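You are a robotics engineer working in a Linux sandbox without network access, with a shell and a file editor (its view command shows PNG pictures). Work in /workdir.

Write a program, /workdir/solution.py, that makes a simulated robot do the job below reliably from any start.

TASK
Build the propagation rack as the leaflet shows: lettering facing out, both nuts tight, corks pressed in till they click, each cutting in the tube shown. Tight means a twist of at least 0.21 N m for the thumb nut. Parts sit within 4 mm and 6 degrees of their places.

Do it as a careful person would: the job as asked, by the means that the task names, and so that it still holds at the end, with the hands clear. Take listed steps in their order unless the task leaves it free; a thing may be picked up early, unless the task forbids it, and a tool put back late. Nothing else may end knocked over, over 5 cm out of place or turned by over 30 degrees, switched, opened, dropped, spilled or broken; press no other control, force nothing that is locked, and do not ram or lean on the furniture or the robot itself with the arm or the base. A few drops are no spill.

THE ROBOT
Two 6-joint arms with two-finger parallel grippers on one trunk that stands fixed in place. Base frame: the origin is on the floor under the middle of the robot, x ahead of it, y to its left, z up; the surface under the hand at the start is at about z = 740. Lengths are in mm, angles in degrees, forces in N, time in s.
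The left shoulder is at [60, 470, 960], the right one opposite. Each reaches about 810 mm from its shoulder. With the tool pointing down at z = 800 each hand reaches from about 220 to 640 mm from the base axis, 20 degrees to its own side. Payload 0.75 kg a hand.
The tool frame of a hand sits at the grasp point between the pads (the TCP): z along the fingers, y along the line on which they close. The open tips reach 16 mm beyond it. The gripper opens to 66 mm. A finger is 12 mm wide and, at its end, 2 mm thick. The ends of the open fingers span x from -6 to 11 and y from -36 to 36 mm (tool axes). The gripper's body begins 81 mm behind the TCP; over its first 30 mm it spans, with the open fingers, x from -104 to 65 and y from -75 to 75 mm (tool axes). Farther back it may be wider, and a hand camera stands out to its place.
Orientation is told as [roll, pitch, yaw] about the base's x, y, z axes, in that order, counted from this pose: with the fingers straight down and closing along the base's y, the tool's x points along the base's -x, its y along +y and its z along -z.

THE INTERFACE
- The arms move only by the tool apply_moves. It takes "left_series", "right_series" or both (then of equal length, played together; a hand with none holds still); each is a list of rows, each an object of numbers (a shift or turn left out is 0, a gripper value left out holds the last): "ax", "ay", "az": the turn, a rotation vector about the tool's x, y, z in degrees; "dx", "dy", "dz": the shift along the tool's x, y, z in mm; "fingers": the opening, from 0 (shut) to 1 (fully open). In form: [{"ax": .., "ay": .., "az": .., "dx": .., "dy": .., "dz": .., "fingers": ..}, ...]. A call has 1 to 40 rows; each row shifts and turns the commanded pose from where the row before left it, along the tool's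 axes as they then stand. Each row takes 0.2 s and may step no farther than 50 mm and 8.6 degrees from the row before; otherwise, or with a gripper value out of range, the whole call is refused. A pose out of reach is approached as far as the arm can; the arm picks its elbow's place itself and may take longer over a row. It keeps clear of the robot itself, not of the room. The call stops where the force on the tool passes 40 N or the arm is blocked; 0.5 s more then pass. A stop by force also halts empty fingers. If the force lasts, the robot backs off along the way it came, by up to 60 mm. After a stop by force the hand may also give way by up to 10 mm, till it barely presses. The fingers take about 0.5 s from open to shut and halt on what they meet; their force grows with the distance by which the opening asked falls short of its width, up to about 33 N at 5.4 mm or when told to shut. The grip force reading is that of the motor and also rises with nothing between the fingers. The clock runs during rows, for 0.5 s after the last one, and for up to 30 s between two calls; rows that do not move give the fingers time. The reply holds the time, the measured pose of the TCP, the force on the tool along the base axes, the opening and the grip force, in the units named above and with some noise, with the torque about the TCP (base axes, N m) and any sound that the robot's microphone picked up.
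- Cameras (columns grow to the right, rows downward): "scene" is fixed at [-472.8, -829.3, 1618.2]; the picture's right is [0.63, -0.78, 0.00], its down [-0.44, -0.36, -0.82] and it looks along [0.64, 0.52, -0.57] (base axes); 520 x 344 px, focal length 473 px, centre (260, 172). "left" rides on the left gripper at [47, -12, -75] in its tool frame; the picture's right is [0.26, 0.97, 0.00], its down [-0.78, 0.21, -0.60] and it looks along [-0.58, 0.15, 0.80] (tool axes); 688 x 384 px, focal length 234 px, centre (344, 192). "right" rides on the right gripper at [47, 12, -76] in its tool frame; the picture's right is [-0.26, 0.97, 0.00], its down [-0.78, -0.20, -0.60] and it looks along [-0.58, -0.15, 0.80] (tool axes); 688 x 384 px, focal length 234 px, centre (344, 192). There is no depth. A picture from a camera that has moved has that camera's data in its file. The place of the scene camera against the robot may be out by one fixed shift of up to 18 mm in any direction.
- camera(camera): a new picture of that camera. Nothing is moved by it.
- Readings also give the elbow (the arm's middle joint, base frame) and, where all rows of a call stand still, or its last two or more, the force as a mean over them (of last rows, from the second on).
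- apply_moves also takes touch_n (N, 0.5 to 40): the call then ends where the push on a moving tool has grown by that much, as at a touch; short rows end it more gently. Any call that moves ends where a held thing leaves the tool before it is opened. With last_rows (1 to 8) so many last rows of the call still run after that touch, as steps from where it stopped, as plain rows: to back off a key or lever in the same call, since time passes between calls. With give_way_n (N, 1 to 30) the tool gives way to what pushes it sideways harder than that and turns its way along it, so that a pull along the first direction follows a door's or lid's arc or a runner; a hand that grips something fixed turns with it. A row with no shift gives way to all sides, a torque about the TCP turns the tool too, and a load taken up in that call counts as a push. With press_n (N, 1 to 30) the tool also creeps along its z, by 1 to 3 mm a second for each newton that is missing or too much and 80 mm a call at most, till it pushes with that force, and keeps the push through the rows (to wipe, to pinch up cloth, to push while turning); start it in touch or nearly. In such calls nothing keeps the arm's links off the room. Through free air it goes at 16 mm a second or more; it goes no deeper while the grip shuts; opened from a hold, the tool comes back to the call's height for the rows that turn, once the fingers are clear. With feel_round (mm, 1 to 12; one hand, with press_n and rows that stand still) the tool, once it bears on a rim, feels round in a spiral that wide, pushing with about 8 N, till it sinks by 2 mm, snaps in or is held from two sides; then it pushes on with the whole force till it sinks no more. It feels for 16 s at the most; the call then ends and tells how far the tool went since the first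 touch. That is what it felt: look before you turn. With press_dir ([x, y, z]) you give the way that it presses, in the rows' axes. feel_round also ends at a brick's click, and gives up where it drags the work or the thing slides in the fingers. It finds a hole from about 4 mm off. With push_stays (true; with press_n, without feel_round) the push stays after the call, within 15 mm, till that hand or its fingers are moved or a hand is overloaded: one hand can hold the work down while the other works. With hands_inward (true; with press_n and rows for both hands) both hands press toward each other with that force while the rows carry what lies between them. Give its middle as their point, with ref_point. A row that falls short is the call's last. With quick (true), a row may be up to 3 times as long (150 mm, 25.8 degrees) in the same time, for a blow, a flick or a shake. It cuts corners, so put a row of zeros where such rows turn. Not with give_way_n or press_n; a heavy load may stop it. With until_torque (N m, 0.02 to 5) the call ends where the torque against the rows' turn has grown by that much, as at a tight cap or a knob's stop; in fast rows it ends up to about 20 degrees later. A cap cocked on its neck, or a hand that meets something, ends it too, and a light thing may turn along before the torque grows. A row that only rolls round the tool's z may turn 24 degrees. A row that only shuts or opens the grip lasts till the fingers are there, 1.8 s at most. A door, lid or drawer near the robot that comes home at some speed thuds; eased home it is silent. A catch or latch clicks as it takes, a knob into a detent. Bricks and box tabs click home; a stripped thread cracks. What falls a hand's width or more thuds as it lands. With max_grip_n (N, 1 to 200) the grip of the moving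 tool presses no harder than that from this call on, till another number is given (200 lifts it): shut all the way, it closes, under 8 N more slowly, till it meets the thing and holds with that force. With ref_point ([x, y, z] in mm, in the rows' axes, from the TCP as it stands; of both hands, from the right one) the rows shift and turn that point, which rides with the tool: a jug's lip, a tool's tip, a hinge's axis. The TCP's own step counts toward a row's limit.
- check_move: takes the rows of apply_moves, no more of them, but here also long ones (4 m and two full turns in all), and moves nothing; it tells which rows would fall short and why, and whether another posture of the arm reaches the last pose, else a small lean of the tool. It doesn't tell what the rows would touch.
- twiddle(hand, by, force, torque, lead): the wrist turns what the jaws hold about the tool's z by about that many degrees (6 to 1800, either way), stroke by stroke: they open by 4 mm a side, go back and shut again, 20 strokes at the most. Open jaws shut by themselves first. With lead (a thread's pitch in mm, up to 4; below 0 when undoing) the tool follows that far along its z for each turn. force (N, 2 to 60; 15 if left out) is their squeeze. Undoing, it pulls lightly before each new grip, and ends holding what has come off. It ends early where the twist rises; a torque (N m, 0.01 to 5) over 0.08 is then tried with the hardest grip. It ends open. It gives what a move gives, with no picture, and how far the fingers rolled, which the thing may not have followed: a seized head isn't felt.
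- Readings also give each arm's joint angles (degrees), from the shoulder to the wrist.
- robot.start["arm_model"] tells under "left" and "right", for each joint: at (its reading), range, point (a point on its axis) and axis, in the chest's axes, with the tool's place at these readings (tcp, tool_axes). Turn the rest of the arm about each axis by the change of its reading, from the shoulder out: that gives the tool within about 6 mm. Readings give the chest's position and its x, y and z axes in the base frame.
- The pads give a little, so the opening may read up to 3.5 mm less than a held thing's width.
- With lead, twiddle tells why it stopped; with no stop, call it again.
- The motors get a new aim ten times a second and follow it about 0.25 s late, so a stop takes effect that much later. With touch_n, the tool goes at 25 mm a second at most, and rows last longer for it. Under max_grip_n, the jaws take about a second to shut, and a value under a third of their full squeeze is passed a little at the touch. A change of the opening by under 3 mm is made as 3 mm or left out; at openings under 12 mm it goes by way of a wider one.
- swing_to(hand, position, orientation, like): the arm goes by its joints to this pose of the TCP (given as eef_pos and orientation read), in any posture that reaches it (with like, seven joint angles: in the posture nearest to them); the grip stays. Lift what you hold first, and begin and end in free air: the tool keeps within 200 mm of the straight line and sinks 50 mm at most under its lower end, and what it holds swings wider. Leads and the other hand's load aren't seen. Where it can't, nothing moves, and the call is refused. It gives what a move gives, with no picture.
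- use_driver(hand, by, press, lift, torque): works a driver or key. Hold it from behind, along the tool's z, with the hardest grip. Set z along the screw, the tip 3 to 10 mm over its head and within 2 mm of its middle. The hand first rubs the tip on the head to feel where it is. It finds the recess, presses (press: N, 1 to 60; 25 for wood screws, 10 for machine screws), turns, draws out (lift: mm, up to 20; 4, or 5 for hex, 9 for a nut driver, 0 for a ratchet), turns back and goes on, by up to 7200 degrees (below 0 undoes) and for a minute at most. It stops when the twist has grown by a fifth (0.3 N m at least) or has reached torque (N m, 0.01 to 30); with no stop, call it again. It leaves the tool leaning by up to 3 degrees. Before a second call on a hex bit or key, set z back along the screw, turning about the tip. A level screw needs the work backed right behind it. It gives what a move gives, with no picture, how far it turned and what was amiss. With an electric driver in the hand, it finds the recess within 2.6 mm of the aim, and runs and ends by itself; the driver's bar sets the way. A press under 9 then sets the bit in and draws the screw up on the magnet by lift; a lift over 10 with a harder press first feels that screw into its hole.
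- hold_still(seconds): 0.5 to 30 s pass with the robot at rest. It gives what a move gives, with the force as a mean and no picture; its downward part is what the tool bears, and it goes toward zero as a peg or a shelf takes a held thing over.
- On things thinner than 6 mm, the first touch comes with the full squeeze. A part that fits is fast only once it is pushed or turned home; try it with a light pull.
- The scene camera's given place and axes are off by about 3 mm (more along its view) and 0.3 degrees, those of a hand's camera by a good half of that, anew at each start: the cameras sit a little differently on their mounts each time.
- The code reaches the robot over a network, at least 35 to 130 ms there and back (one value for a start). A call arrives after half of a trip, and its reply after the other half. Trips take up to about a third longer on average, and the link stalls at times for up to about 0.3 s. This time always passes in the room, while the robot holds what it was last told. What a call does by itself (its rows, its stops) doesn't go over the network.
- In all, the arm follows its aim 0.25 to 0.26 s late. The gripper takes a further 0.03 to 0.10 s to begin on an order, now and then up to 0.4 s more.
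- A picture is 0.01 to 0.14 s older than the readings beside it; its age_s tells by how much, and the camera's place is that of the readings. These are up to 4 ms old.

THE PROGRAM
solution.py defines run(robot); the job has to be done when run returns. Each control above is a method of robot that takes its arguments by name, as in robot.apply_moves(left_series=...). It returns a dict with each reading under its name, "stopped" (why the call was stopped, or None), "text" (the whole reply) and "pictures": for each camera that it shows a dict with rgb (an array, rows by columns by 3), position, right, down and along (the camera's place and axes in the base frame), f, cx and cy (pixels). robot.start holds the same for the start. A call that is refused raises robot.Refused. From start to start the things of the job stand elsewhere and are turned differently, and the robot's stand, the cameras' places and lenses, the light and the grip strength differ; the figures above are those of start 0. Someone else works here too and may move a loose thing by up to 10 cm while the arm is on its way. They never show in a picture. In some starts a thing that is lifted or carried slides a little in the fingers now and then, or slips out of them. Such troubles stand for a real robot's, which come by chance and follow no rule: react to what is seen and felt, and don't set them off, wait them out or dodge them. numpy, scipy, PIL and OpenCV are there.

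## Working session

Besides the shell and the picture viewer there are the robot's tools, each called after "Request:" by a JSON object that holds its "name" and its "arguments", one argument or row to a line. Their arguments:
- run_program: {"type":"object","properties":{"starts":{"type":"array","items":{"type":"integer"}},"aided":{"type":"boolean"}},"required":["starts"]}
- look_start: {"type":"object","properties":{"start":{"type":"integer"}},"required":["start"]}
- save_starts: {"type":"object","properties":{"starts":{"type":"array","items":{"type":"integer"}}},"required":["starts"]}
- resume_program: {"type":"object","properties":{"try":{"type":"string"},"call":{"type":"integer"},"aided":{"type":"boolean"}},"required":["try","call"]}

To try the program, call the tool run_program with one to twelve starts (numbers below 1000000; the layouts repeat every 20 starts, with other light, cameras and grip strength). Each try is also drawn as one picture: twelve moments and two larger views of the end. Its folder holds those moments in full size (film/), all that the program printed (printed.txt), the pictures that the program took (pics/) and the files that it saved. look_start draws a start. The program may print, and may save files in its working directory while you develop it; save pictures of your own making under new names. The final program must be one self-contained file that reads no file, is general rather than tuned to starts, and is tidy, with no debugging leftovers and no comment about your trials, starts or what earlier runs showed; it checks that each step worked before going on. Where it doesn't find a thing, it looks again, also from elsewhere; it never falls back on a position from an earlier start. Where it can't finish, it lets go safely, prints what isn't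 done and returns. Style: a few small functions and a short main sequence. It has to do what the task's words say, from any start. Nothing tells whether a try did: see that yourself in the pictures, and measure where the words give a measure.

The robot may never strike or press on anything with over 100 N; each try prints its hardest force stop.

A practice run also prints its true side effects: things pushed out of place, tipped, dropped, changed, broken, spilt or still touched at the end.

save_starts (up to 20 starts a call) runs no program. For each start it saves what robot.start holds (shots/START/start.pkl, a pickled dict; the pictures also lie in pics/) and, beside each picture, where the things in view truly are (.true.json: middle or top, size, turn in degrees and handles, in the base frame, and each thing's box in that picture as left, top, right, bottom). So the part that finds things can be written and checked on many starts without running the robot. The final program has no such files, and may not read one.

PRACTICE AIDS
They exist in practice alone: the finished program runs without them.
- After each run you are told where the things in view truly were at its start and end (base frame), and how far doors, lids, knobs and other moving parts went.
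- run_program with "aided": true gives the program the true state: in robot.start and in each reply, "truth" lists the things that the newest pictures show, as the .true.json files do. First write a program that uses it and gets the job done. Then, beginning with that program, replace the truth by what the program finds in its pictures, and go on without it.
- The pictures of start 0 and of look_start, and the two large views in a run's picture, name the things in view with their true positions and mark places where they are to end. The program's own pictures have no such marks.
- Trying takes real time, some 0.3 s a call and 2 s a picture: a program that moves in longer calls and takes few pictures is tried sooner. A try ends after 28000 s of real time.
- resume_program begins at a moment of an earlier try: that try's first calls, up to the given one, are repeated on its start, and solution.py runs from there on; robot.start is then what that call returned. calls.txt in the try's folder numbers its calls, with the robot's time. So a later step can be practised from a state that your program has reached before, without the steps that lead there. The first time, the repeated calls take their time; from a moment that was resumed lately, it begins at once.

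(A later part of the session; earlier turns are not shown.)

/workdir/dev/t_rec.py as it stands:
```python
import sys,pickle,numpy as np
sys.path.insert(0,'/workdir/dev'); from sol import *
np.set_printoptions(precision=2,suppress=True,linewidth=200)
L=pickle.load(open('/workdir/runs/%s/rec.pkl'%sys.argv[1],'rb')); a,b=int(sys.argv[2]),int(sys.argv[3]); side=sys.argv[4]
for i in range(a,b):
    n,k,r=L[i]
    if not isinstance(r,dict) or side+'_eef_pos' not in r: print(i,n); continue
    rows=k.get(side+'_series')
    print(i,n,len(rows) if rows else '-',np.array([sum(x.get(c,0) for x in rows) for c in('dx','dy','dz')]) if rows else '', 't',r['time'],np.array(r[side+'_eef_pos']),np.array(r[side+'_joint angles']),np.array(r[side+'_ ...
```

View /workdir/runs/045_start611/film.png

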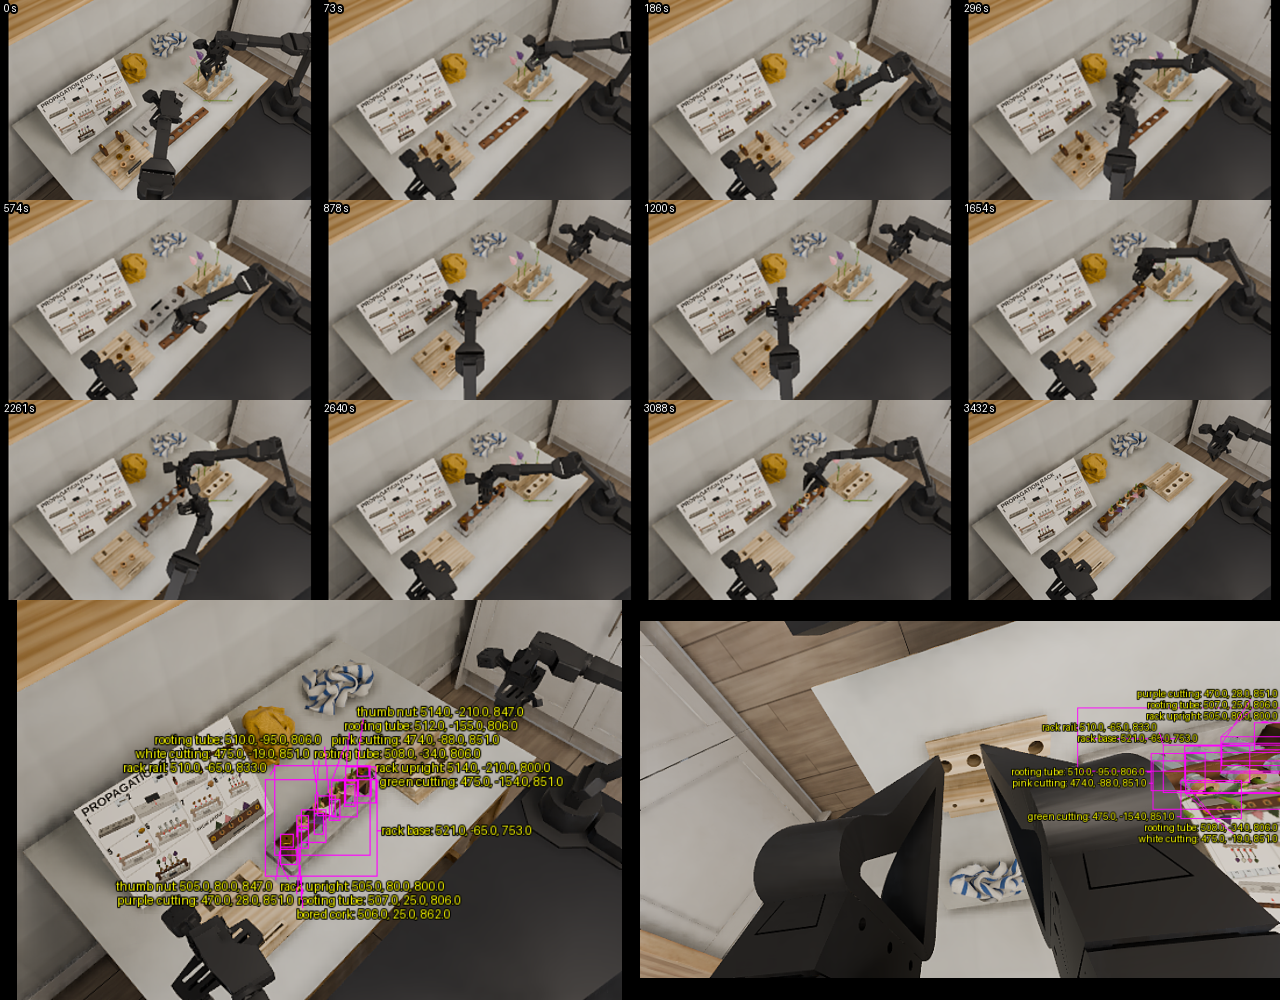

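View /workdir/v/a.png

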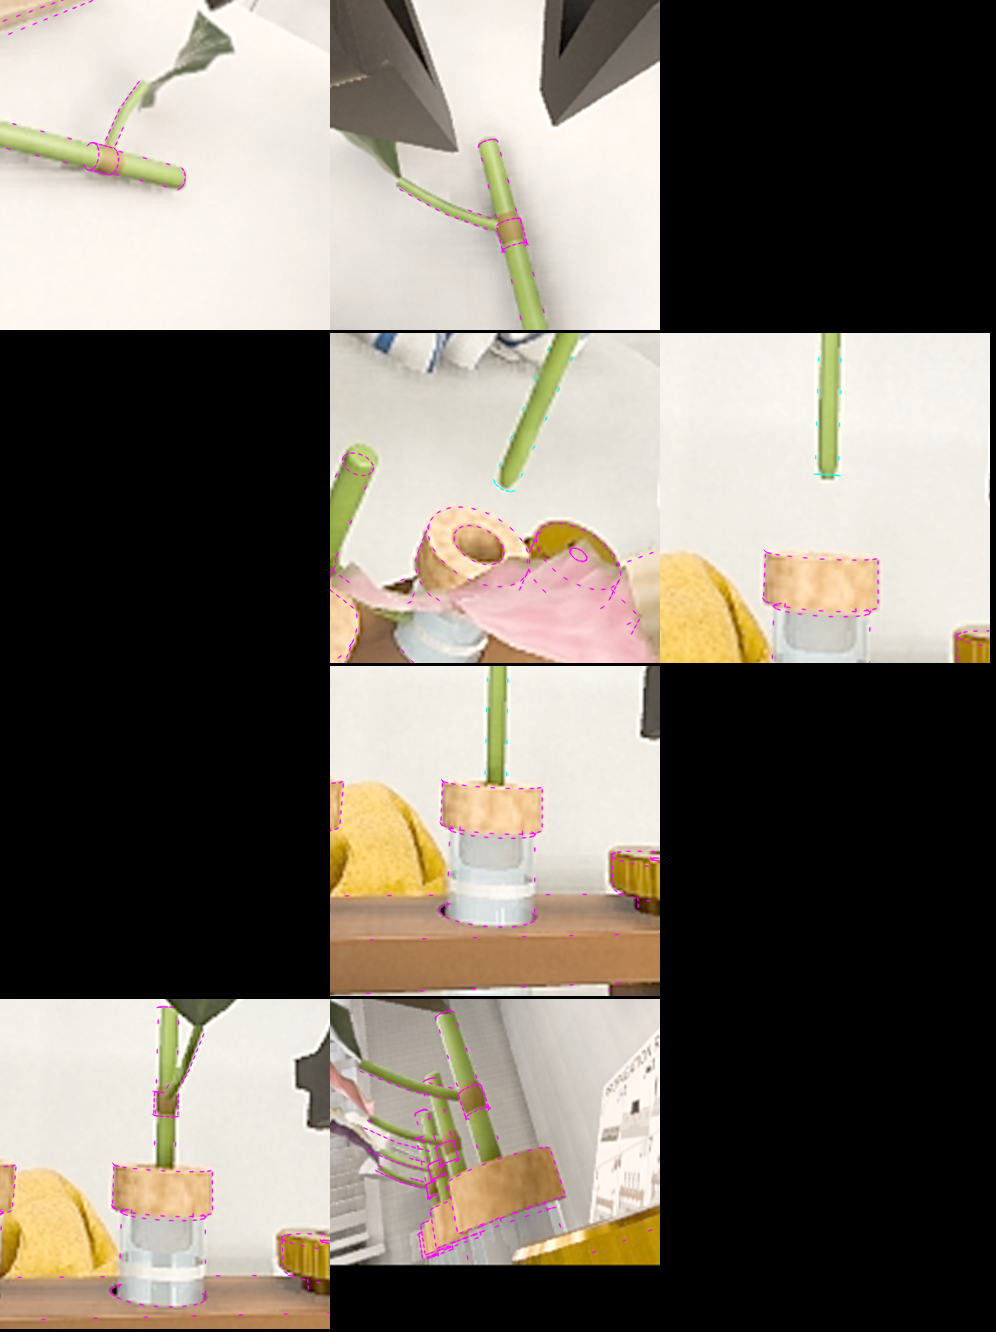

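```bash
cd /workdir; python3 dev/t_rec.py 045_start611 1721 1787 right | cut -c1-200; ls runs/045_start611; cat runs/045_start611/printed.txt | tail -5; cat src/70_handle.py
```

```text
1721 camera
1722 apply_moves 11 [  71.34 -191.01  171.21] t 3293.3 [ 333.1 -287.4  817.2] [ 51.9  33.6   0.  104.5 -31.1  80.7 102.3] [ 4.4  5.6 -4.8] None
1723 hold_still -  t 3294.5 [ 333.  -287.5  817.3] [ 51.9  33.5   0.  104.5 -31.1  80.7 102.3] [ 2.4  5.6 -4. ] None
1724 camera
1725 apply_moves 2 [0 0 0] t 3298.5 [ 332.5 -288.5  818.1] [ 51.8  33.5   0.  104.6 -31.1  80.9 102.2] [ 2.4  2.8 -2.6] None
1726 apply_moves 40 [-51.89  -4.73  44.55] t 3307.5 [ 308.4 -365.7  817.9] [  41.     5.7    0.   142.   -42.8   38.3 -114.5] [ 3.9  4.7 -3.6] None
1727 apply_moves 11 [-25.06  -6.49   7.27] t 3310.4 [ 286.1 -374.   805.2] [  39.     2.6    0.   149.6  -45.4   28.5 -150.8] [ 2.3  3.4 -4.5] None
1728 hold_still -  t 3311.6 [ 286.  -374.1  805.2] [  39.     2.5    0.   149.6  -45.4   28.5 -150.8] [ 2.7  3.9 -4.1] None
1729 camera
1730 swing_to -  t 3312.8 [ 285.  -377.2  804.9] [  38.4    2.5    0.   149.6  -44.3   28.8 -152.4] [-1.   0.6 -6. ] None
1731 apply_moves 14 [ 1.48 -1.17 20.53] t 3316.2 [ 291.8 -379.9  788. ] [  36.8    7.2    0.   149.5  -52.    25.  -145.7] [-4.7 -2.3  3.1] None
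1732 apply_moves 11 [ 1.11 -0.36 12.12] t 3319.1 [ 297.  -379.6  777. ] [  35.9   10.3    0.   149.2  -58.8   22.6 -139.1] [-3.4 -0.5  4.3] None
1733 apply_moves 10 [-0.57 -0.39 10.31] t 3321.8 [ 297.4 -382.1  767.2] [  35.2   12.8    0.   149.1  -63.4   21.4 -134.8] [-4.  -1.   4.8] None
1734 apply_moves 9 [0.47 0.34 6.4 ] t 3324.3 [ 300.3 -382.3  762.9] [  34.8   14.2    0.   148.7  -66.5   20.8 -132.1] [-9.2 -1.  10.1] None
1735 apply_moves 7 [-0.29 -0.05  4.93] t 3326.4 [ 302.6 -382.1  761.4] [  34.8   14.8    0.   148.6  -69.6   20.7 -128.5] [-16.2  -0.9  26.4] None
1736 apply_moves 3 [0 0 0] t 3329.4 [ 303.2 -382.6  758.7] [  34.6   15.5    0.   148.4  -70.3   20.6 -127.7] [-7.9 -0.4 13.5] None
1737 apply_moves 13 [  6.2   22.64 -62.18] t 3332.7 [ 300.9 -385.1  819.8] [  34.7    0.1    0.   147.7  -41.2   30.7 -158.7] [-0.1 -1.2 -6.6] None
1738 apply_moves 40 [-108.61 -302.08 -118.21] t 3344.1 [ 425.6 -144.6 1075.9] [  20.9    8.4    0.   102.8   79.5   62.2 -115.9] [-7.8 -1.8 -2.1] None
1739 apply_moves 17 [ 41.2  -79.46 -23.96] t 3348.2 [ 500.4 -161.5 1043.7] [  14.5   25.5    0.    96.3   99.5   73.1 -125.5] [-8.1 -1.4  1.6] None
1740 hold_still -  t 3349.3 [ 500.5 -161.6 1043.8] [  14.5   25.5    0.    96.2   99.5   73.1 -125.5] [-7.5 -1.6  0.4] None
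1741 camera
1742 apply_moves -  t 3354.7 [ 501.3 -161.8 1044. ] [  14.4   25.5    0.    96.1   99.5   73.2 -125.6] [-5.8 -0.3  1.4] None
1743 hold_still -  t 3355.8 [ 501.4 -161.9 1044.1] [  14.4   25.6    0.    96.1   99.5   73.2 -125.6] [-5.5 -1.5  2. ] None
1744 camera
1745 apply_moves -  t 3362.4 [ 502.  -162.2 1044.2] [  14.4   25.6    0.    96.    99.5   73.2 -125.6] [-4.1 -0.4  1.4] None
1746 hold_still -  t 3363.6 [ 502.  -162.2 1044.2] [  14.4   25.6    0.    96.    99.5   73.2 -125.6] [-4.2 -0.7  1.3] None
1747 camera
1748 swing_to -  t 3365.3 [ 503.6 -162.3 1043.6] [  14.4   25.6    0.    96.    99.6   72.8 -125.6] [-0.8 -1.6 -1.6] None
1749 apply_moves 4 [ 6.97  0.16 -1.41] t 3366.7 [ 503.2 -162.2 1043.3] [  14.4   25.6    0.    96.    99.5   72.8 -125.1] [-1.8 -1.9  1.1] None
1750 apply_moves 5 [5.11 0.52 0.06] t 3368.4 [ 502.2 -161.6 1039.3] [  14.4   26.2    0.    96.1   99.7   73.5 -126.1] [0.2 1.3 3.7] None
1751 apply_moves 5 [5.08 0.24 0.03] t 3370.0 [ 502.9 -161.8 1035. ] [  14.4   26.8    0.    96.2  100.    73.5 -127. ] [3.2 0.9 4.6] None
1752 apply_moves 4 [3.41 0.56 0.02] t 3371.5 [ 503.1 -162.  1032.2] [  14.4   27.     0.    96.5  100.5   73.6 -127.5] [2.1 0.4 3.8] None
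1753 apply_moves 4 [2.98 0.58 0.01] t 3373.0 [ 502.9 -161.8 1029. ] [  14.4   27.4    0.    96.7  100.8   73.7 -128. ] [ 2.  -0.2  3. ] None
1754 apply_moves 4 [3.71 0.45 0.01] t 3374.4 [ 501.9 -161.7 1025.7] [  14.4   27.8    0.    96.8  100.8   74.2 -128.4] [ 2.1 -0.3  2.9] None
1755 apply_moves 4 [ 3.22 -0.03  0.01] t 3375.9 [ 502.1 -161.4 1022.4] [  14.4   28.2    0.    96.9  100.8   74.3 -128.8] [1.6 0.  4. ] None
1756 apply_moves 4 [ 3.3  -0.    0.02] t 3377.4 [ 502.1 -161.3 1019.2] [  14.4   28.5    0.    96.9  100.9   74.3 -129.3] [-0.3 -0.2  2.3] None
1757 apply_moves 4 [3.21 0.04 0.02] t 3378.9 [ 502.3 -161.4 1016.8] [  14.4   28.8    0.    97.   100.9   74.3 -129.3] [1.3 0.  3.6] None
1758 apply_moves 4 [ 2.41 -0.09  0.02] t 3380.3 [ 502.1 -161.2 1014.5] [  14.4   29.     0.    97.1  100.9   74.3 -129.6] [ 1.7 -0.2  3.8] None
1759 hold_still -  t 3381.5 [ 502.  -161.2 1014.2] [  14.4   29.     0.    97.2  100.9   74.3 -129.6] [1.8 0.6 3.7] None
1760 camera
1761 hold_still -  t 3382.8 [ 501.9 -161.3 1013.9] [  14.4   29.     0.    97.2  100.9   74.3 -129.6] [1.4 0.3 4.6] None
1762 camera
1763 apply_moves 6 [10.65  0.19  0.08] t 3385.1 [ 502.7 -161.4 1001.2] [  14.4   30.5    0.    97.4  101.3   74.5 -131.3] [-0.1  0.8  3.8] None
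1764 apply_moves 6 [11.07  0.01  0.07] t 3387.0 [ 502.6 -161.1  991.3] [  14.4   31.7    0.    97.8  102.1   75.  -133.3] [1.9 0.6 3.5] None
1765 apply_moves 6 [11.82  0.36  0.08] t 3388.8 [ 502.3 -161.2  980.4] [  14.4   33.     0.    98.   102.5   75.3 -135. ] [ 1.9 -0.5  3.6] None
1766 apply_moves 6 [12.1   0.08  0.1 ] t 3390.7 [ 502.2 -161.1  966.4] [  14.4   34.9    0.    98.1  103.1   76.  -136.9] [-0.2  0.3  2.9] None
1767 apply_moves 5 [10.99 -0.05  0.09] t 3392.4 [ 502.2 -161.2  955.5] [  14.4   36.3    0.    98.1  103.5   76.3 -138.3] [-0.2 -0.1  4.4] None
1768 apply_moves 6 [11.49  0.12  0.06] t 3394.3 [ 501.9 -161.3  941.8] [  14.4   38.1    0.    98.1  103.9   76.6 -139.9] [-7.4 -2.   3.7] None
1769 apply_moves 5 [ 6.25 -0.18  0.  ] t 3395.9 [ 501.6 -161.3  934.7] [  14.4   39.     0.    98.1  104.    76.9 -140.6] [-8.8 -2.1  4.1] None
1770 apply_moves 5 [ 5.04 -0.46 -0.02] t 3397.6 [ 503.6 -161.2  930.3] [  14.4   39.9    0.    98.   104.9   77.2 -141.7] [-5.4 -1.6  2.9] None
1771 apply_moves 4 [ 4.8   0.7  -0.03] t 3399.1 [ 503.2 -161.4  926.9] [  14.4   40.3    0.    97.9  104.9   77.2 -142.1] [-5.1 -1.2  2.5] None
1772 apply_moves 4 [ 3.62  0.51 -0.02] t 3400.5 [ 501.5 -161.5  922.7] [  14.4   40.9    0.    97.9  104.7   77.6 -142.5] [-6.2 -1.6  3.1] None
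1773 apply_moves 4 [ 2.56 -0.35 -0.02] t 3402.0 [ 502.5 -161.1  919.7] [  14.4   41.4    0.    97.5  104.7   77.7 -142.6] [-8.9 -1.8  4.3] None
1774 apply_moves 4 [ 4.06 -0.   -0.03] t 3403.5 [ 502.3 -161.2  915.1] [  14.4   42.1    0.    97.4  104.7   77.8 -143.1] [-9.3 -2.3  3.9] None
1775 apply_moves 4 [ 4.61  0.05 -0.04] t 3405.0 [ 502.9 -161.1  911. ] [  14.4   42.7    0.    97.1  104.7   77.8 -143.4] [-8.2 -1.7  3.5] None
1776 apply_moves 4 [ 4.11  0.14 -0.04] t 3406.4 [ 503.6 -161.2  910.3] [  14.4   43.     0.    97.1  105.2   78.1 -144.3] [-2.9 -0.2  4.2] None
1777 apply_moves 4 [ 0.47  0.39 -0.  ] t 3407.9 [ 503.7 -161.2  910.3] [  14.4   43.     0.    97.   105.3   78.1 -144.3] [-4.7 -0.6  5.5] None
1778 apply_moves 2 [0 0 0] t 3409.2 [ 503.4 -161.   908.4] [  14.4   43.2    0.    97.   105.2   78.1 -144.3] [-3.3 -1.3  4. ] None
1779 apply_moves 10 [ -9.44   1.42 -53.18] t 3411.9 [ 497.5 -210.2  907. ] [   8.2   41.9    0.   101.1  100.9   82.8 -145.7] [ 9.   2.8 -6.2] None
1780 hold_still -  t 3413.0 [ 497.5 -210.3  907.1] [   8.2   41.8    0.   101.1  100.9   82.8 -145.8] [ 8.2  2.7 -6.2] None
1781 camera
1782 hold_still -  t 3414.3 [ 497.4 -210.4  907.2] [   8.2   41.8    0.   101.2  100.9   82.8 -145.8] [ 7.2  1.6 -5.6] None
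1783 camera
1784 swing_to -  t 3415.7 [ 497.3 -210.5  907.3] [   8.2   41.8    0.   101.2  100.9   82.8 -145.8] [ 6.5  2.1 -6.1] None
1785 swing_to -  t 3416.6 [ 497.  -210.5  907.2] [   8.2   41.8    0.   101.2  100.8   82.8 -145.8] [-2.2  0.4 -1.9] None
1786 apply_moves -  t 3424.9 [ 497.6 -210.5  908. ] [   8.2   41.7    0.   101.1  100.8   82.9 -145.8] [-0.8 -0.2 -0.5] None
calls.txt
film
film.png
out.txt
pics
printed.txt
rec.pkl
snap
solution.py
state_1.pkl
state_10.pkl
state_11.pkl
state_12.pkl
state_13.pkl
state_14.pkl
state_15.pkl
state_16.pkl
state_17.pkl
state_18.pkl
state_2.pkl
state_3.pkl
state_4.pkl
state_5.pkl
state_6.pkl
state_7.pkl
state_8.pkl
state_9.pkl
# ---------------------------------------------------------------- taking and putting

class Lost(Trouble):
    """A thing is not where it was thought to be."""

    def __init__(self, thing):
        super().__init__("the %s is not where it was" % thing.name)
        self.thing = thing


def confirm(world, thing, shots):
    """Corrects a thing's pose from new pictures, of which the last one has to show it."""
    expected, tries = thing.pose, []
    plumb = [(squared(expected, thing.shape), 0.8)] if thing.shape in (NUT, STOPPER) and 2 < tilt(expected) < 20 else []
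    for thing.pose, loose in plumb + [(expected, 0.8), (expected, 2.0)]:
        match = fit_together(world, shots[-1].arm, [([thing], *play_of(thing.shape, thing.pose, loose))], shots)[0]
        tries.append((min(match, evidence(world, thing, shots[-1:]) + 0.1), thing.pose))
        if tries[-1][0] > CLEARLY:
            break
    match, thing.pose = max(tries, key=lambda found: found[0])
    if match < 0:
        snap("lost_" + thing.name, shots, world.but(), thing.points().mean(0), 70)
        thing.pose = expected
        raise Lost(thing)


def holding(arm, width):
    return max(width - 5, 1.2) < arm.width < width + 3 and arm.squeeze > 2


def check_hold(thing):
    if not holding(thing.arm, thing.width):
        raise Lost(thing)


def take(world, thing, hold):
    """Takes a thing from where it rests, or from the other hand."""
    arm, giver = hold.arm, thing.arm
    if not giver:
        park(world, arm.other)
    ready = hold.tool @ shift(z=-BACK_OFF)
    shots = view(world, arm, thing.points(), [(thing.pose @ ready @ arm.mount)[:3, 3]])
    if giver:
        see_in_hand(world, thing, [Shot(giver), *shots])
    arm.open_to(hold.width + hold.slack)
    go(world, arm, thing.pose @ ready)
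    shots.append(Shot(arm))
    confirm(world, thing, shots)
    tool = thing.pose @ hold.tool
    note("take", thing.name, arm.side, "lean", tilt(tool @ spin(0, 180)), "width", hold.width)
    snap("take_" + thing.name, shots, world.but(), put(tool, [0, 0, 10]), 45)
    Approach(arm, tool, tool[:3, 2]).through(32, 20, 10, 4, 0)
    arm.shut(GRIPS[thing.shape].force)
    miss = step_between(tool, arm.tool())
    note("  shut", miss, arm.width)
    if not holding(arm, hold.width):
        back_off(arm, hold.width)
        raise Lost(thing)
    old_width, arm.held = thing.width, thing
    thing.arm, thing.width, thing.grip = arm, hold.width, shift(-miss[0], 0, -miss[2]) @ inv(hold.tool)
    if giver:
        giver.held = None
        back_off(giver, old_width)
        park(world, giver)
    else:
        arm.glide(shift(z=LIFT) @ arm.tool(), 5)
    check_hold(thing)


def back_off(arm, width):
    arm.open_to(width + SLACK)
    arm.glide(arm.tool() @ shift(z=-BACK_OFF))


def let_go(thing, rest=None):
    arm, thing.rest = thing.arm, thing.pose if rest is None else rest
    thing.arm = arm.held = None
    back_off(arm, thing.width)


def see_in_hand(world, thing, shots, plays=()):
    """Measures how the thing sits between the fingers, along with these plays; gives their matches."""
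    check_hold(thing)
    pads = thing.arm.tool() @ shift(2, 0, 8)
    plays = [*plays, ([thing], pads, [1.5, 1, 1.5, .7, 2, .7])]
    matches = fit_together(world, thing.arm, plays, shots)
    for pose in pads @ spin(1, np.array([0, 18, -18, 36, -36, 54, -54])) @ inv(pads) @ thing.pose:
        slid = Fit(thing.shape, pose, shots, [4, 1, 4, 1, 8, 1], world.but(thing), pads)
        note("  slid?", slid.step, slid.match)
        if slid.match - ENOUGH[thing.shape] > max(matches[-1] + 0.05, 0):
            thing.pose = slid.pose
            matches = fit_together(world, thing.arm, plays, shots)
        if matches[-1] > (CLEARLY / 3 if thing.shape is CUTTING else -0.1):
            break
    return matches


def put_down(world, thing, pose):
    arm = thing.arm
    park(world, arm.other)
    go(world, arm, shift(z=30) @ pose @ inv(thing.grip))
    see_in_hand(world, thing, [Shot(arm)])
    Approach(arm, pose @ inv(thing.grip), -Z).through(16, 8, 3, -2)
    note("  down", step_between(pose, thing.pose))
    let_go(thing)


def lay_aside(world, thing):
    """Puts a thing down on a free spot of the table, as flat as it can; a tube stays upright."""
    count, tips = 3000, put(inv(thing.grip), [0, 0, 19])
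    poses = stopovers(thing.shape, True, count, front_of(world) + 40)
    poses[:, 1, 3] += RANDOM.uniform(-330, 330, count)
    poses[:, 2, 3] += TABLE + 1 - put(poses, np.vstack([thing.shape.skin, tips]))[..., 2].min(1)
    cost = rate(thing.arm, poses @ inv(thing.grip), np.full(count, thing.width), LIFT, world.but(thing))
    room = gaps(carried(shift(z=12) @ poses, thing.shape.balls()), world.but(thing))
    put_down(world, thing, poses[(cost + put(poses, thing.shape.skin)[..., 2].mean(1) + 99 * (room < 10)).argmin()])


def rakes(world, cutting):
    """The ways to draw a lying cutting sideways: their cost, the arm, the tool's path and where the cutting ends."""
    things, stem = world.but(cutting), frame([*put(cutting.pose, [0, 0, 100])[:2], TABLE], Z, cutting.pose[:3, 2])
    for behind, length in itertools.product(stem @ spin(2, np.array([90, -90])), (50, 75, 100)):
        moves = np.array([shift(*-part * behind[:3, 0]) for part in np.linspace(-12, length, 9)])
        ends = moves[2:] @ cutting.pose
        if ends[-1, 0, 3] > front_of(world) and gaps(carried(shift(z=5) @ ends, CUTTING.balls()), things).min() > 0:
            cost = cost_to_take(world, cutting, ends[-1])
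            for arm, lean in itertools.product(world.arms, (0, 25, 35, 42)):
                tools = moves @ behind @ shift(5) @ spin(1, 180 - lean * np.linspace(1, 0.5, 9)) @ shift(-7, 0, -17)
                yield cost + rate(arm, shift(z=2) @ tools, np.full(9, 36), LIFT, things).max() / 4, arm, tools, ends[-1]


def rake(world, cutting):
    """Draws a lying cutting to where it is easier to get at, with the fingertips set down behind its stem."""
    now = cost_to_take(world, cutting, cutting.pose)
    cost, arm, tools, end = min(rakes(world, cutting) if now > 4 else (), key=lambda way: way[0], default=[np.inf] * 4)
    note("  rake", now, cost)
    if cost < now:
        park(world, arm.other)
        arm.open_to(36 + SLACK)
        go(world, arm, shift(z=40) @ tools[0])
        confirm(world, cutting, [Shot(arm)])
        way = Approach(arm, tools[0], -Z, (7, 0, 17))
        way.through(25, 12, 5, 0, -3)
        arm.move(arm.rows_along([way.aim_for(*shift(z=-3) @ pair) for pair in zip(tools[1:], tools)]) + [{}])
        note("  raked", step_between(tools[-1], arm.tool()), arm.force)
        arm.glide(shift(z=LIFT) @ arm.tool())
        cutting.pose = end
        raise Lost(cutting)


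def fetch(world, thing, goal, lift, regrip):
    """Gets the thing into a hand that can bring it to the goal; with `regrip`, by another grip than it has."""
    if thing.arm:
        park(world, thing.arm.other)
    elif thing.shape is CUTTING and thing.points()[:, 2].mean() < TABLE + 14:
        rake(world, thing)
    for turn in range(4):
        first, stop, second = plan(world, thing, goal, lift, regrip and turn == 0)
        if not thing.arm:
            take(world, thing, first)
        if second is None:
            return
        if put(stop, thing.shape.skin)[:, 2].min() < TABLE + 5:
            put_down(world, thing, stop)
        else:
            go(world, thing.arm, stop @ first.tool)
            check_hold(thing)
            take(world, thing, second)
    raise Trouble("no grip brings the %s to its place" % thing.name)
```

```bash
cd /workdir; cat src/60_plan.py; grep -n "CUTTING" src/15_shapes.py; sed -n '/^def cutting/,/^$/p' src/15_shapes.py
```

```text
# ---------------------------------------------------------------- choosing grips

BACK_OFF, LIFT, SLACK = 50, 60, 14     # before a grip and after it; how much wider than the thing the fingers open


class Grips:
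    """The ways to hold a shape: the tool's pose in its frame, the width between the pads, and a cost."""

    def __init__(self, shape, turns, force):
        self.shape, self.turns, self.force = shape, spin(2, np.array(turns)), force
        self.poses, self.widths, self.costs = np.zeros((0, 4, 4)), np.zeros(0), np.zeros(0)

    def add(self, at, width, cost, depths, leans=range(-90, 91, 15), sides=(0, 180), lean_cost=0.5):
        """Grips on the point `at`: the pads close along y of that frame, the fingers lean from its -z."""
        for side, lean, depth in itertools.product(sides, leans, depths):
            pose = at @ spin(2, side) @ spin(1, 180 - lean) @ shift(-2, 0, -depth)
            spheres = carried(pose, np.vstack([hand_balls(width + 4), hand_balls(width + SLACK)]))
            if (distances(self.shape.solids, spheres[:, :3]).min(1) > spheres[:, 3] - 0.5).all():
                self.poses, self.widths = np.concatenate([self.poses, [pose]]), np.r_[self.widths, width]
                self.costs = np.r_[self.costs, cost + lean_cost * (lean / 45) ** 2 + 0.12 * (depth - depths[0])]
        return self


ROUND, ALL_ROUND = range(0, 360, 15), range(-180, 180, 15)
GRIPS = {grips.shape: grips for grips in (
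    Grips(PLATE, [0], 200).add(shift(0, 0, 32), 5, 0, [7])
    .add(shift(-27, 0, 31), 5, .5, [7]).add(shift(27, 0, 31), 5, .5, [7])
    .add(shift(-25, 0, 21) @ spin(0, 90), 42, 2, [11, 14], ALL_ROUND, lean_cost=0)
    .add(shift(25, 0, 21) @ spin(0, 90), 42, 2, [11, 14], ALL_ROUND, lean_cost=0),
    Grips(UPRIGHT, [0, 180], 200).add(shift(z=48), 44, 0, [6, 11], range(-120, 121, 15), [0])
    .add(shift(z=48), 16, .2, [6], sides=[90]).add(shift(z=14), 44, 1, [6, 11], ALL_ROUND, [0], 0)
    .add(shift(z=12), 16, 1, [6], ALL_ROUND, [90], 0),
    Grips(RAIL, [0, 180], 200).add(shift(z=7), 44, 0, [11, 12.5, 14], range(-60, 61, 10), [0], 1),
    Grips(NUT, ROUND, 200).add(shift(z=11.5), 30, 0, [9, 11, 13], range(-90, 91, 10), [0], 2)
    .add(shift(z=3.5), 15, 2, [13.5], range(105, 256, 15), [0], 0),
    Grips(STOPPER, ROUND, 20).add(shift(z=6), 30, 0, [9, 12], sides=[0], lean_cost=1)
    .add(shift(z=-5), 19, 2, [13], range(105, 256, 15), [0], 0),
    Grips(TUBE, ROUND, 20).add(shift(z=101), 25, 0, [9], sides=[0])
    .add(shift(z=55), 25, 1, [5], range(-120, 121, 15), [0], 0),
    Grips(CUTTING, [0], 8).add(shift(z=156), 6.4, 0, [8, 12, 14.5], range(-105, 106, 15), range(0, 360, 10), 0.3)
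    .add(shift(z=105), 6.4, 1, [8, 12, 14.5], range(-135, 136, 15), ROUND, 0)
    .add(shift(z=55), 6.4, 1.5, [8, 14.5], range(-135, 136, 15), ROUND, 0))}


def rate(arm, tools, widths, lift, things, waived=0.0, slack=SLACK):
    """What it costs to come to these tool poses with open fingers, to shut them and to rise again.
    A share of the least room that this needs may be waived."""
    ways = np.array([tools, shift(z=5) @ tools, tools @ shift(z=-18), tools @ shift(z=-BACK_OFF),
                     shift(z=lift / 2) @ tools, shift(z=lift) @ tools])
    q = arm.solve(ways, 8 * waived)
    cost = strain(q).max(0) + (tilt(tools @ spin(0, 180)) / 90) ** 2 * 0.5
    for width in np.unique(widths):
        some = np.isfinite(cost) & (widths == width)
        for way, (least, weight) in enumerate([(-1, 1), (1, 4), (2, 3), (7, 2), (2, 2), (6, 2)]):
            if some.any():
                gap = gaps(arm.body(q[way, some], min(width + slack * (way > 0), OPENING), load=False), things)
                tightness = 1 / np.maximum(gap, 1) if way else ramp(gap, 1, -1)
                cost[some] += np.where(gap > least - waived * abs(least), weight * tightness, np.inf)
                some &= np.isfinite(cost)
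    return cost


RESTS = {NUT: [shift(z=0)], STOPPER: [shift(z=10.3)], RAIL: [shift()],
         UPRIGHT: [shift(z=8) @ spin(1, 90) @ shift(z=-30), shift(z=15)]}     # how a thing may be put down on the table


def front_of(world):
    """Nearer to the robot than this, a thing that slips may fall off the table."""
    return max(world.rack[0].pose[0, 3] - 190, 240)


def stopovers(shape, in_air, count, front):
    """Random poses that both arms may reach, in the air or on the table."""
    poses = spin(2, RANDOM.uniform(0, 360, count))
    if not in_air:
        poses = poses @ RANDOM.choice(RESTS[shape], count) @ RANDOM.choice(GRIPS[shape].turns, count)
        poses[:, :3, 3] += RANDOM.uniform([front, -220, TABLE], [520, 220, TABLE], (count, 3))
        return poses
    if shape is not TUBE:
        leans = np.degrees(np.arccos(RANDOM.uniform(-1, 1, count)))
        poses = poses @ spin(0, leans) @ spin(2, RANDOM.uniform(0, 360, count))
    poses[:, :3, 3] = RANDOM.uniform([front + 20, -90, 860], [front + 180, 90, 1000], (count, 3))
    return poses @ shift(*-shape.skin.mean(0))


class Hold:
    """A way for an arm to hold a thing; `tool` is the tool's pose in the thing's frame."""

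    def __init__(self, arm, tool, width, cost=0.0, slack=SLACK):
        self.arm, self.tool, self.width, self.cost, self.slack = arm, tool, width, cost, slack


def holds_at(world, thing, pose, lift, waived=0.0, slack=SLACK):
    """For each arm and grip, turned about the thing as suits it best: the Hold on a thing at this pose, or None."""
    grips, holds = GRIPS[thing.shape], []
    tools = (pose @ grips.turns[:, None] @ grips.poses).reshape(-1, 4, 4)
    widths = np.tile(grips.widths, len(grips.turns))
    for arm in world.arms:
        costs = rate(arm, tools, widths, lift, world.but(thing), waived, slack).reshape(len(grips.turns), -1)
        best = zip(grips.turns[costs.argmin(0)] @ grips.poses, grips.widths, costs.min(0) + grips.costs / 2)
        holds += [Hold(arm, tool, width, cost, slack) if cost < np.inf else None for tool, width, cost in best]
    return holds


def holds_at_rest(world, thing):
    """The Holds on a thing where it is; in a narrow place the fingers open less and may brush what is there."""
    for waived, slack in ((0, SLACK), (0.7, 8), (1.3, 5.5)):
        holds = holds_at(world, thing, thing.pose, LIFT, waived, slack)
        if any(holds):
            break
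    return holds


def cost_to_take(world, thing, pose):
    return min([hold.cost for hold in holds_at(world, thing, pose, LIFT) if hold], default=np.inf)


def drawn(holds, count, turns):
    """Random picks of these holds, the cheaper ones more often, each turned at random about the thing's axis."""
    chance = np.exp(-np.array([hold.cost for hold in holds]) / 2)
    return [Hold(hold.arm, turn @ hold.tool, hold.width, hold.cost, hold.slack)
            for hold, turn in zip(RANDOM.choice(holds, count, p=chance / chance.sum()), RANDOM.choice(turns, count))]


def crowding(bodies):
    """What it costs that two hands come so near in a handover; each body is given at its grip and drawn back."""
    gap = min(ball_gaps(bodies[0], bodies[1][0]).min(), ball_gaps(bodies[1], bodies[0][0]).min())
    return 25 / gap if gap > 9 else np.inf


def relays(world, thing, firsts, seconds, in_air):
    """Stopovers where the thing can change from one of the first holds to one of the second, the best first:
    the cost, the first hold, the thing's pose there and the second hold."""
    things, back = world.but(thing), np.array([shift(z=-z) for z in (0, 20, BACK_OFF)])
    pairs = list(zip(drawn(firsts, 700, [shift()]), drawn(seconds, 700, GRIPS[thing.shape].turns)))
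    costs = np.array([first.cost + second.cost for first, second in pairs])
    if in_air:
        costs += [crowding([carried(hold.tool @ back, hand_balls(hold.width + SLACK)) for hold in pair])
                  for pair in pairs]
    if np.isinf(costs).all():
        return
    picks = RANDOM.choice(np.flatnonzero(np.isfinite(costs)), 25000)
    poses = stopovers(thing.shape, in_air, len(picks), front_of(world))
    costs = costs[picks] + 2 * ramp(poses[:, 0, 3] - front_of(world), 90, 0)
    tools = poses @ np.array([[hold.tool for hold in side] for side in zip(*pairs)])[:, picks]
    widths = np.array([[hold.width for hold in side] for side in zip(*pairs)])[:, picks]
    rough = costs + sum(strain(hold.arm.solve(tool)) for hold, tool in zip(pairs[0], tools))
    rough[put(tools, HAND_BALLS[:, :3])[..., 2].min((0, 2)) < TABLE + 22] = np.inf
    top = np.argsort(rough)[:min(500, np.isfinite(rough).sum())]
    if not len(top):
        return
    room = [gaps(carried(shift(z=up) @ poses[top], thing.shape.balls()), things) for up in (10, 40)]
    cost = costs[top] + np.where((room[0] > (29 if in_air else 9)) & (room[1] > 20), 0, np.inf)
    for hold, tool, width in zip(pairs[0], tools, widths):
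        cost += rate(hold.arm, tool[top], width[top], 0 if in_air else LIFT, things)
    for total, i in sorted(zip(cost, top))[:min(150, np.isfinite(cost).sum())]:
        pair = pairs[picks[i]]
        bodies = [hold.arm.body(hold.arm.solve(poses[i] @ hold.tool @ back), hold.width + SLACK, load=False)
                  for hold in pair]
        if not in_air or np.isfinite(crowding(bodies)):
            yield total, pair[0], poses[i], pair[1]


def best_relays(world, thing, firsts, seconds, count=1):
    ways = []
    for giver, taker, in_air in itertools.product(world.arms, world.arms, (False, True)):
        sides = [[hold for hold in holds if hold and hold.arm is arm]
                 for arm, holds in ((giver, firsts), (taker, seconds))]
        if all(sides) and (giver is not taker if in_air else thing.shape in RESTS):
            ways += itertools.islice(relays(world, thing, *sides, in_air), count)
    return sorted(ways, key=lambda way: way[0])


def middle_holds(world, thing, lasts):
    """Holds from which the thing can be changed to one of the last ones."""
    grips = GRIPS[thing.shape]
    holds = [Hold(arm, tool, width) for arm in world.arms for tool, width in zip(grips.poses, grips.widths)]
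    ways = best_relays(world, thing, holds, lasts, 150)
    return [Hold(hold.arm, hold.tool, hold.width, cost) for cost, hold, _, _ in ways]


def goal_for_hold(world, thing, goal, lift):
    """The goal, turned as suits the hand that holds the thing, and the cost of that.
    A grip is never quite as planned, so a little less room will do."""
    arm, poses = thing.arm, goal @ GRIPS[thing.shape].turns
    tools = poses @ inv(thing.grip)
    costs = rate(arm, tools, np.full(len(poses), thing.width), lift, world.but(thing), 0.45)
    for i in np.argsort(costs)[:np.isfinite(costs).sum()]:
        if route(arm, arm.reach(shift(z=lift) @ tools[i]), world.but()):
            return poses[i], costs[i]
    return goal, np.inf


def plan(world, thing, goal, lift, regrip=False):
    """How to get a thing to its goal: the first hold and, if it has to change, the stopover and second hold."""
    if thing.arm:
        firsts = [Hold(thing.arm, inv(thing.grip), thing.width)]
        cost, first = np.inf if regrip else goal_for_hold(world, thing, goal, lift)[1] / 4, firsts[0]
    if not thing.arm or cost > 6:
        lasts = holds_at(world, thing, goal, lift)
    if not thing.arm:
        firsts = holds_at_rest(world, thing)
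        cost, first = min(((a.cost + b.cost, a) for a, b in zip(firsts, lasts) if a and b),
                          key=lambda way: way[0], default=(np.inf, None))
    ways = best_relays(world, thing, firsts, lasts) if cost > 6 else []
    if cost == np.inf and not ways:
        ways = best_relays(world, thing, firsts, middle_holds(world, thing, lasts))
        note("  two relays")
    note("  plan", thing.name, cost, ways[0][0] if ways else np.inf)
    if ways and ways[0][0] + 1 < cost:
        return ways[0][1:]
    if cost == np.inf:
        raise Trouble("no grip brings the %s to its place" % thing.name)
    return first, None, None
105:CUTTING = (Shape().drum(3.2, (2, 167), STEM).drum(3.7, (134, 141), BRASS)
```

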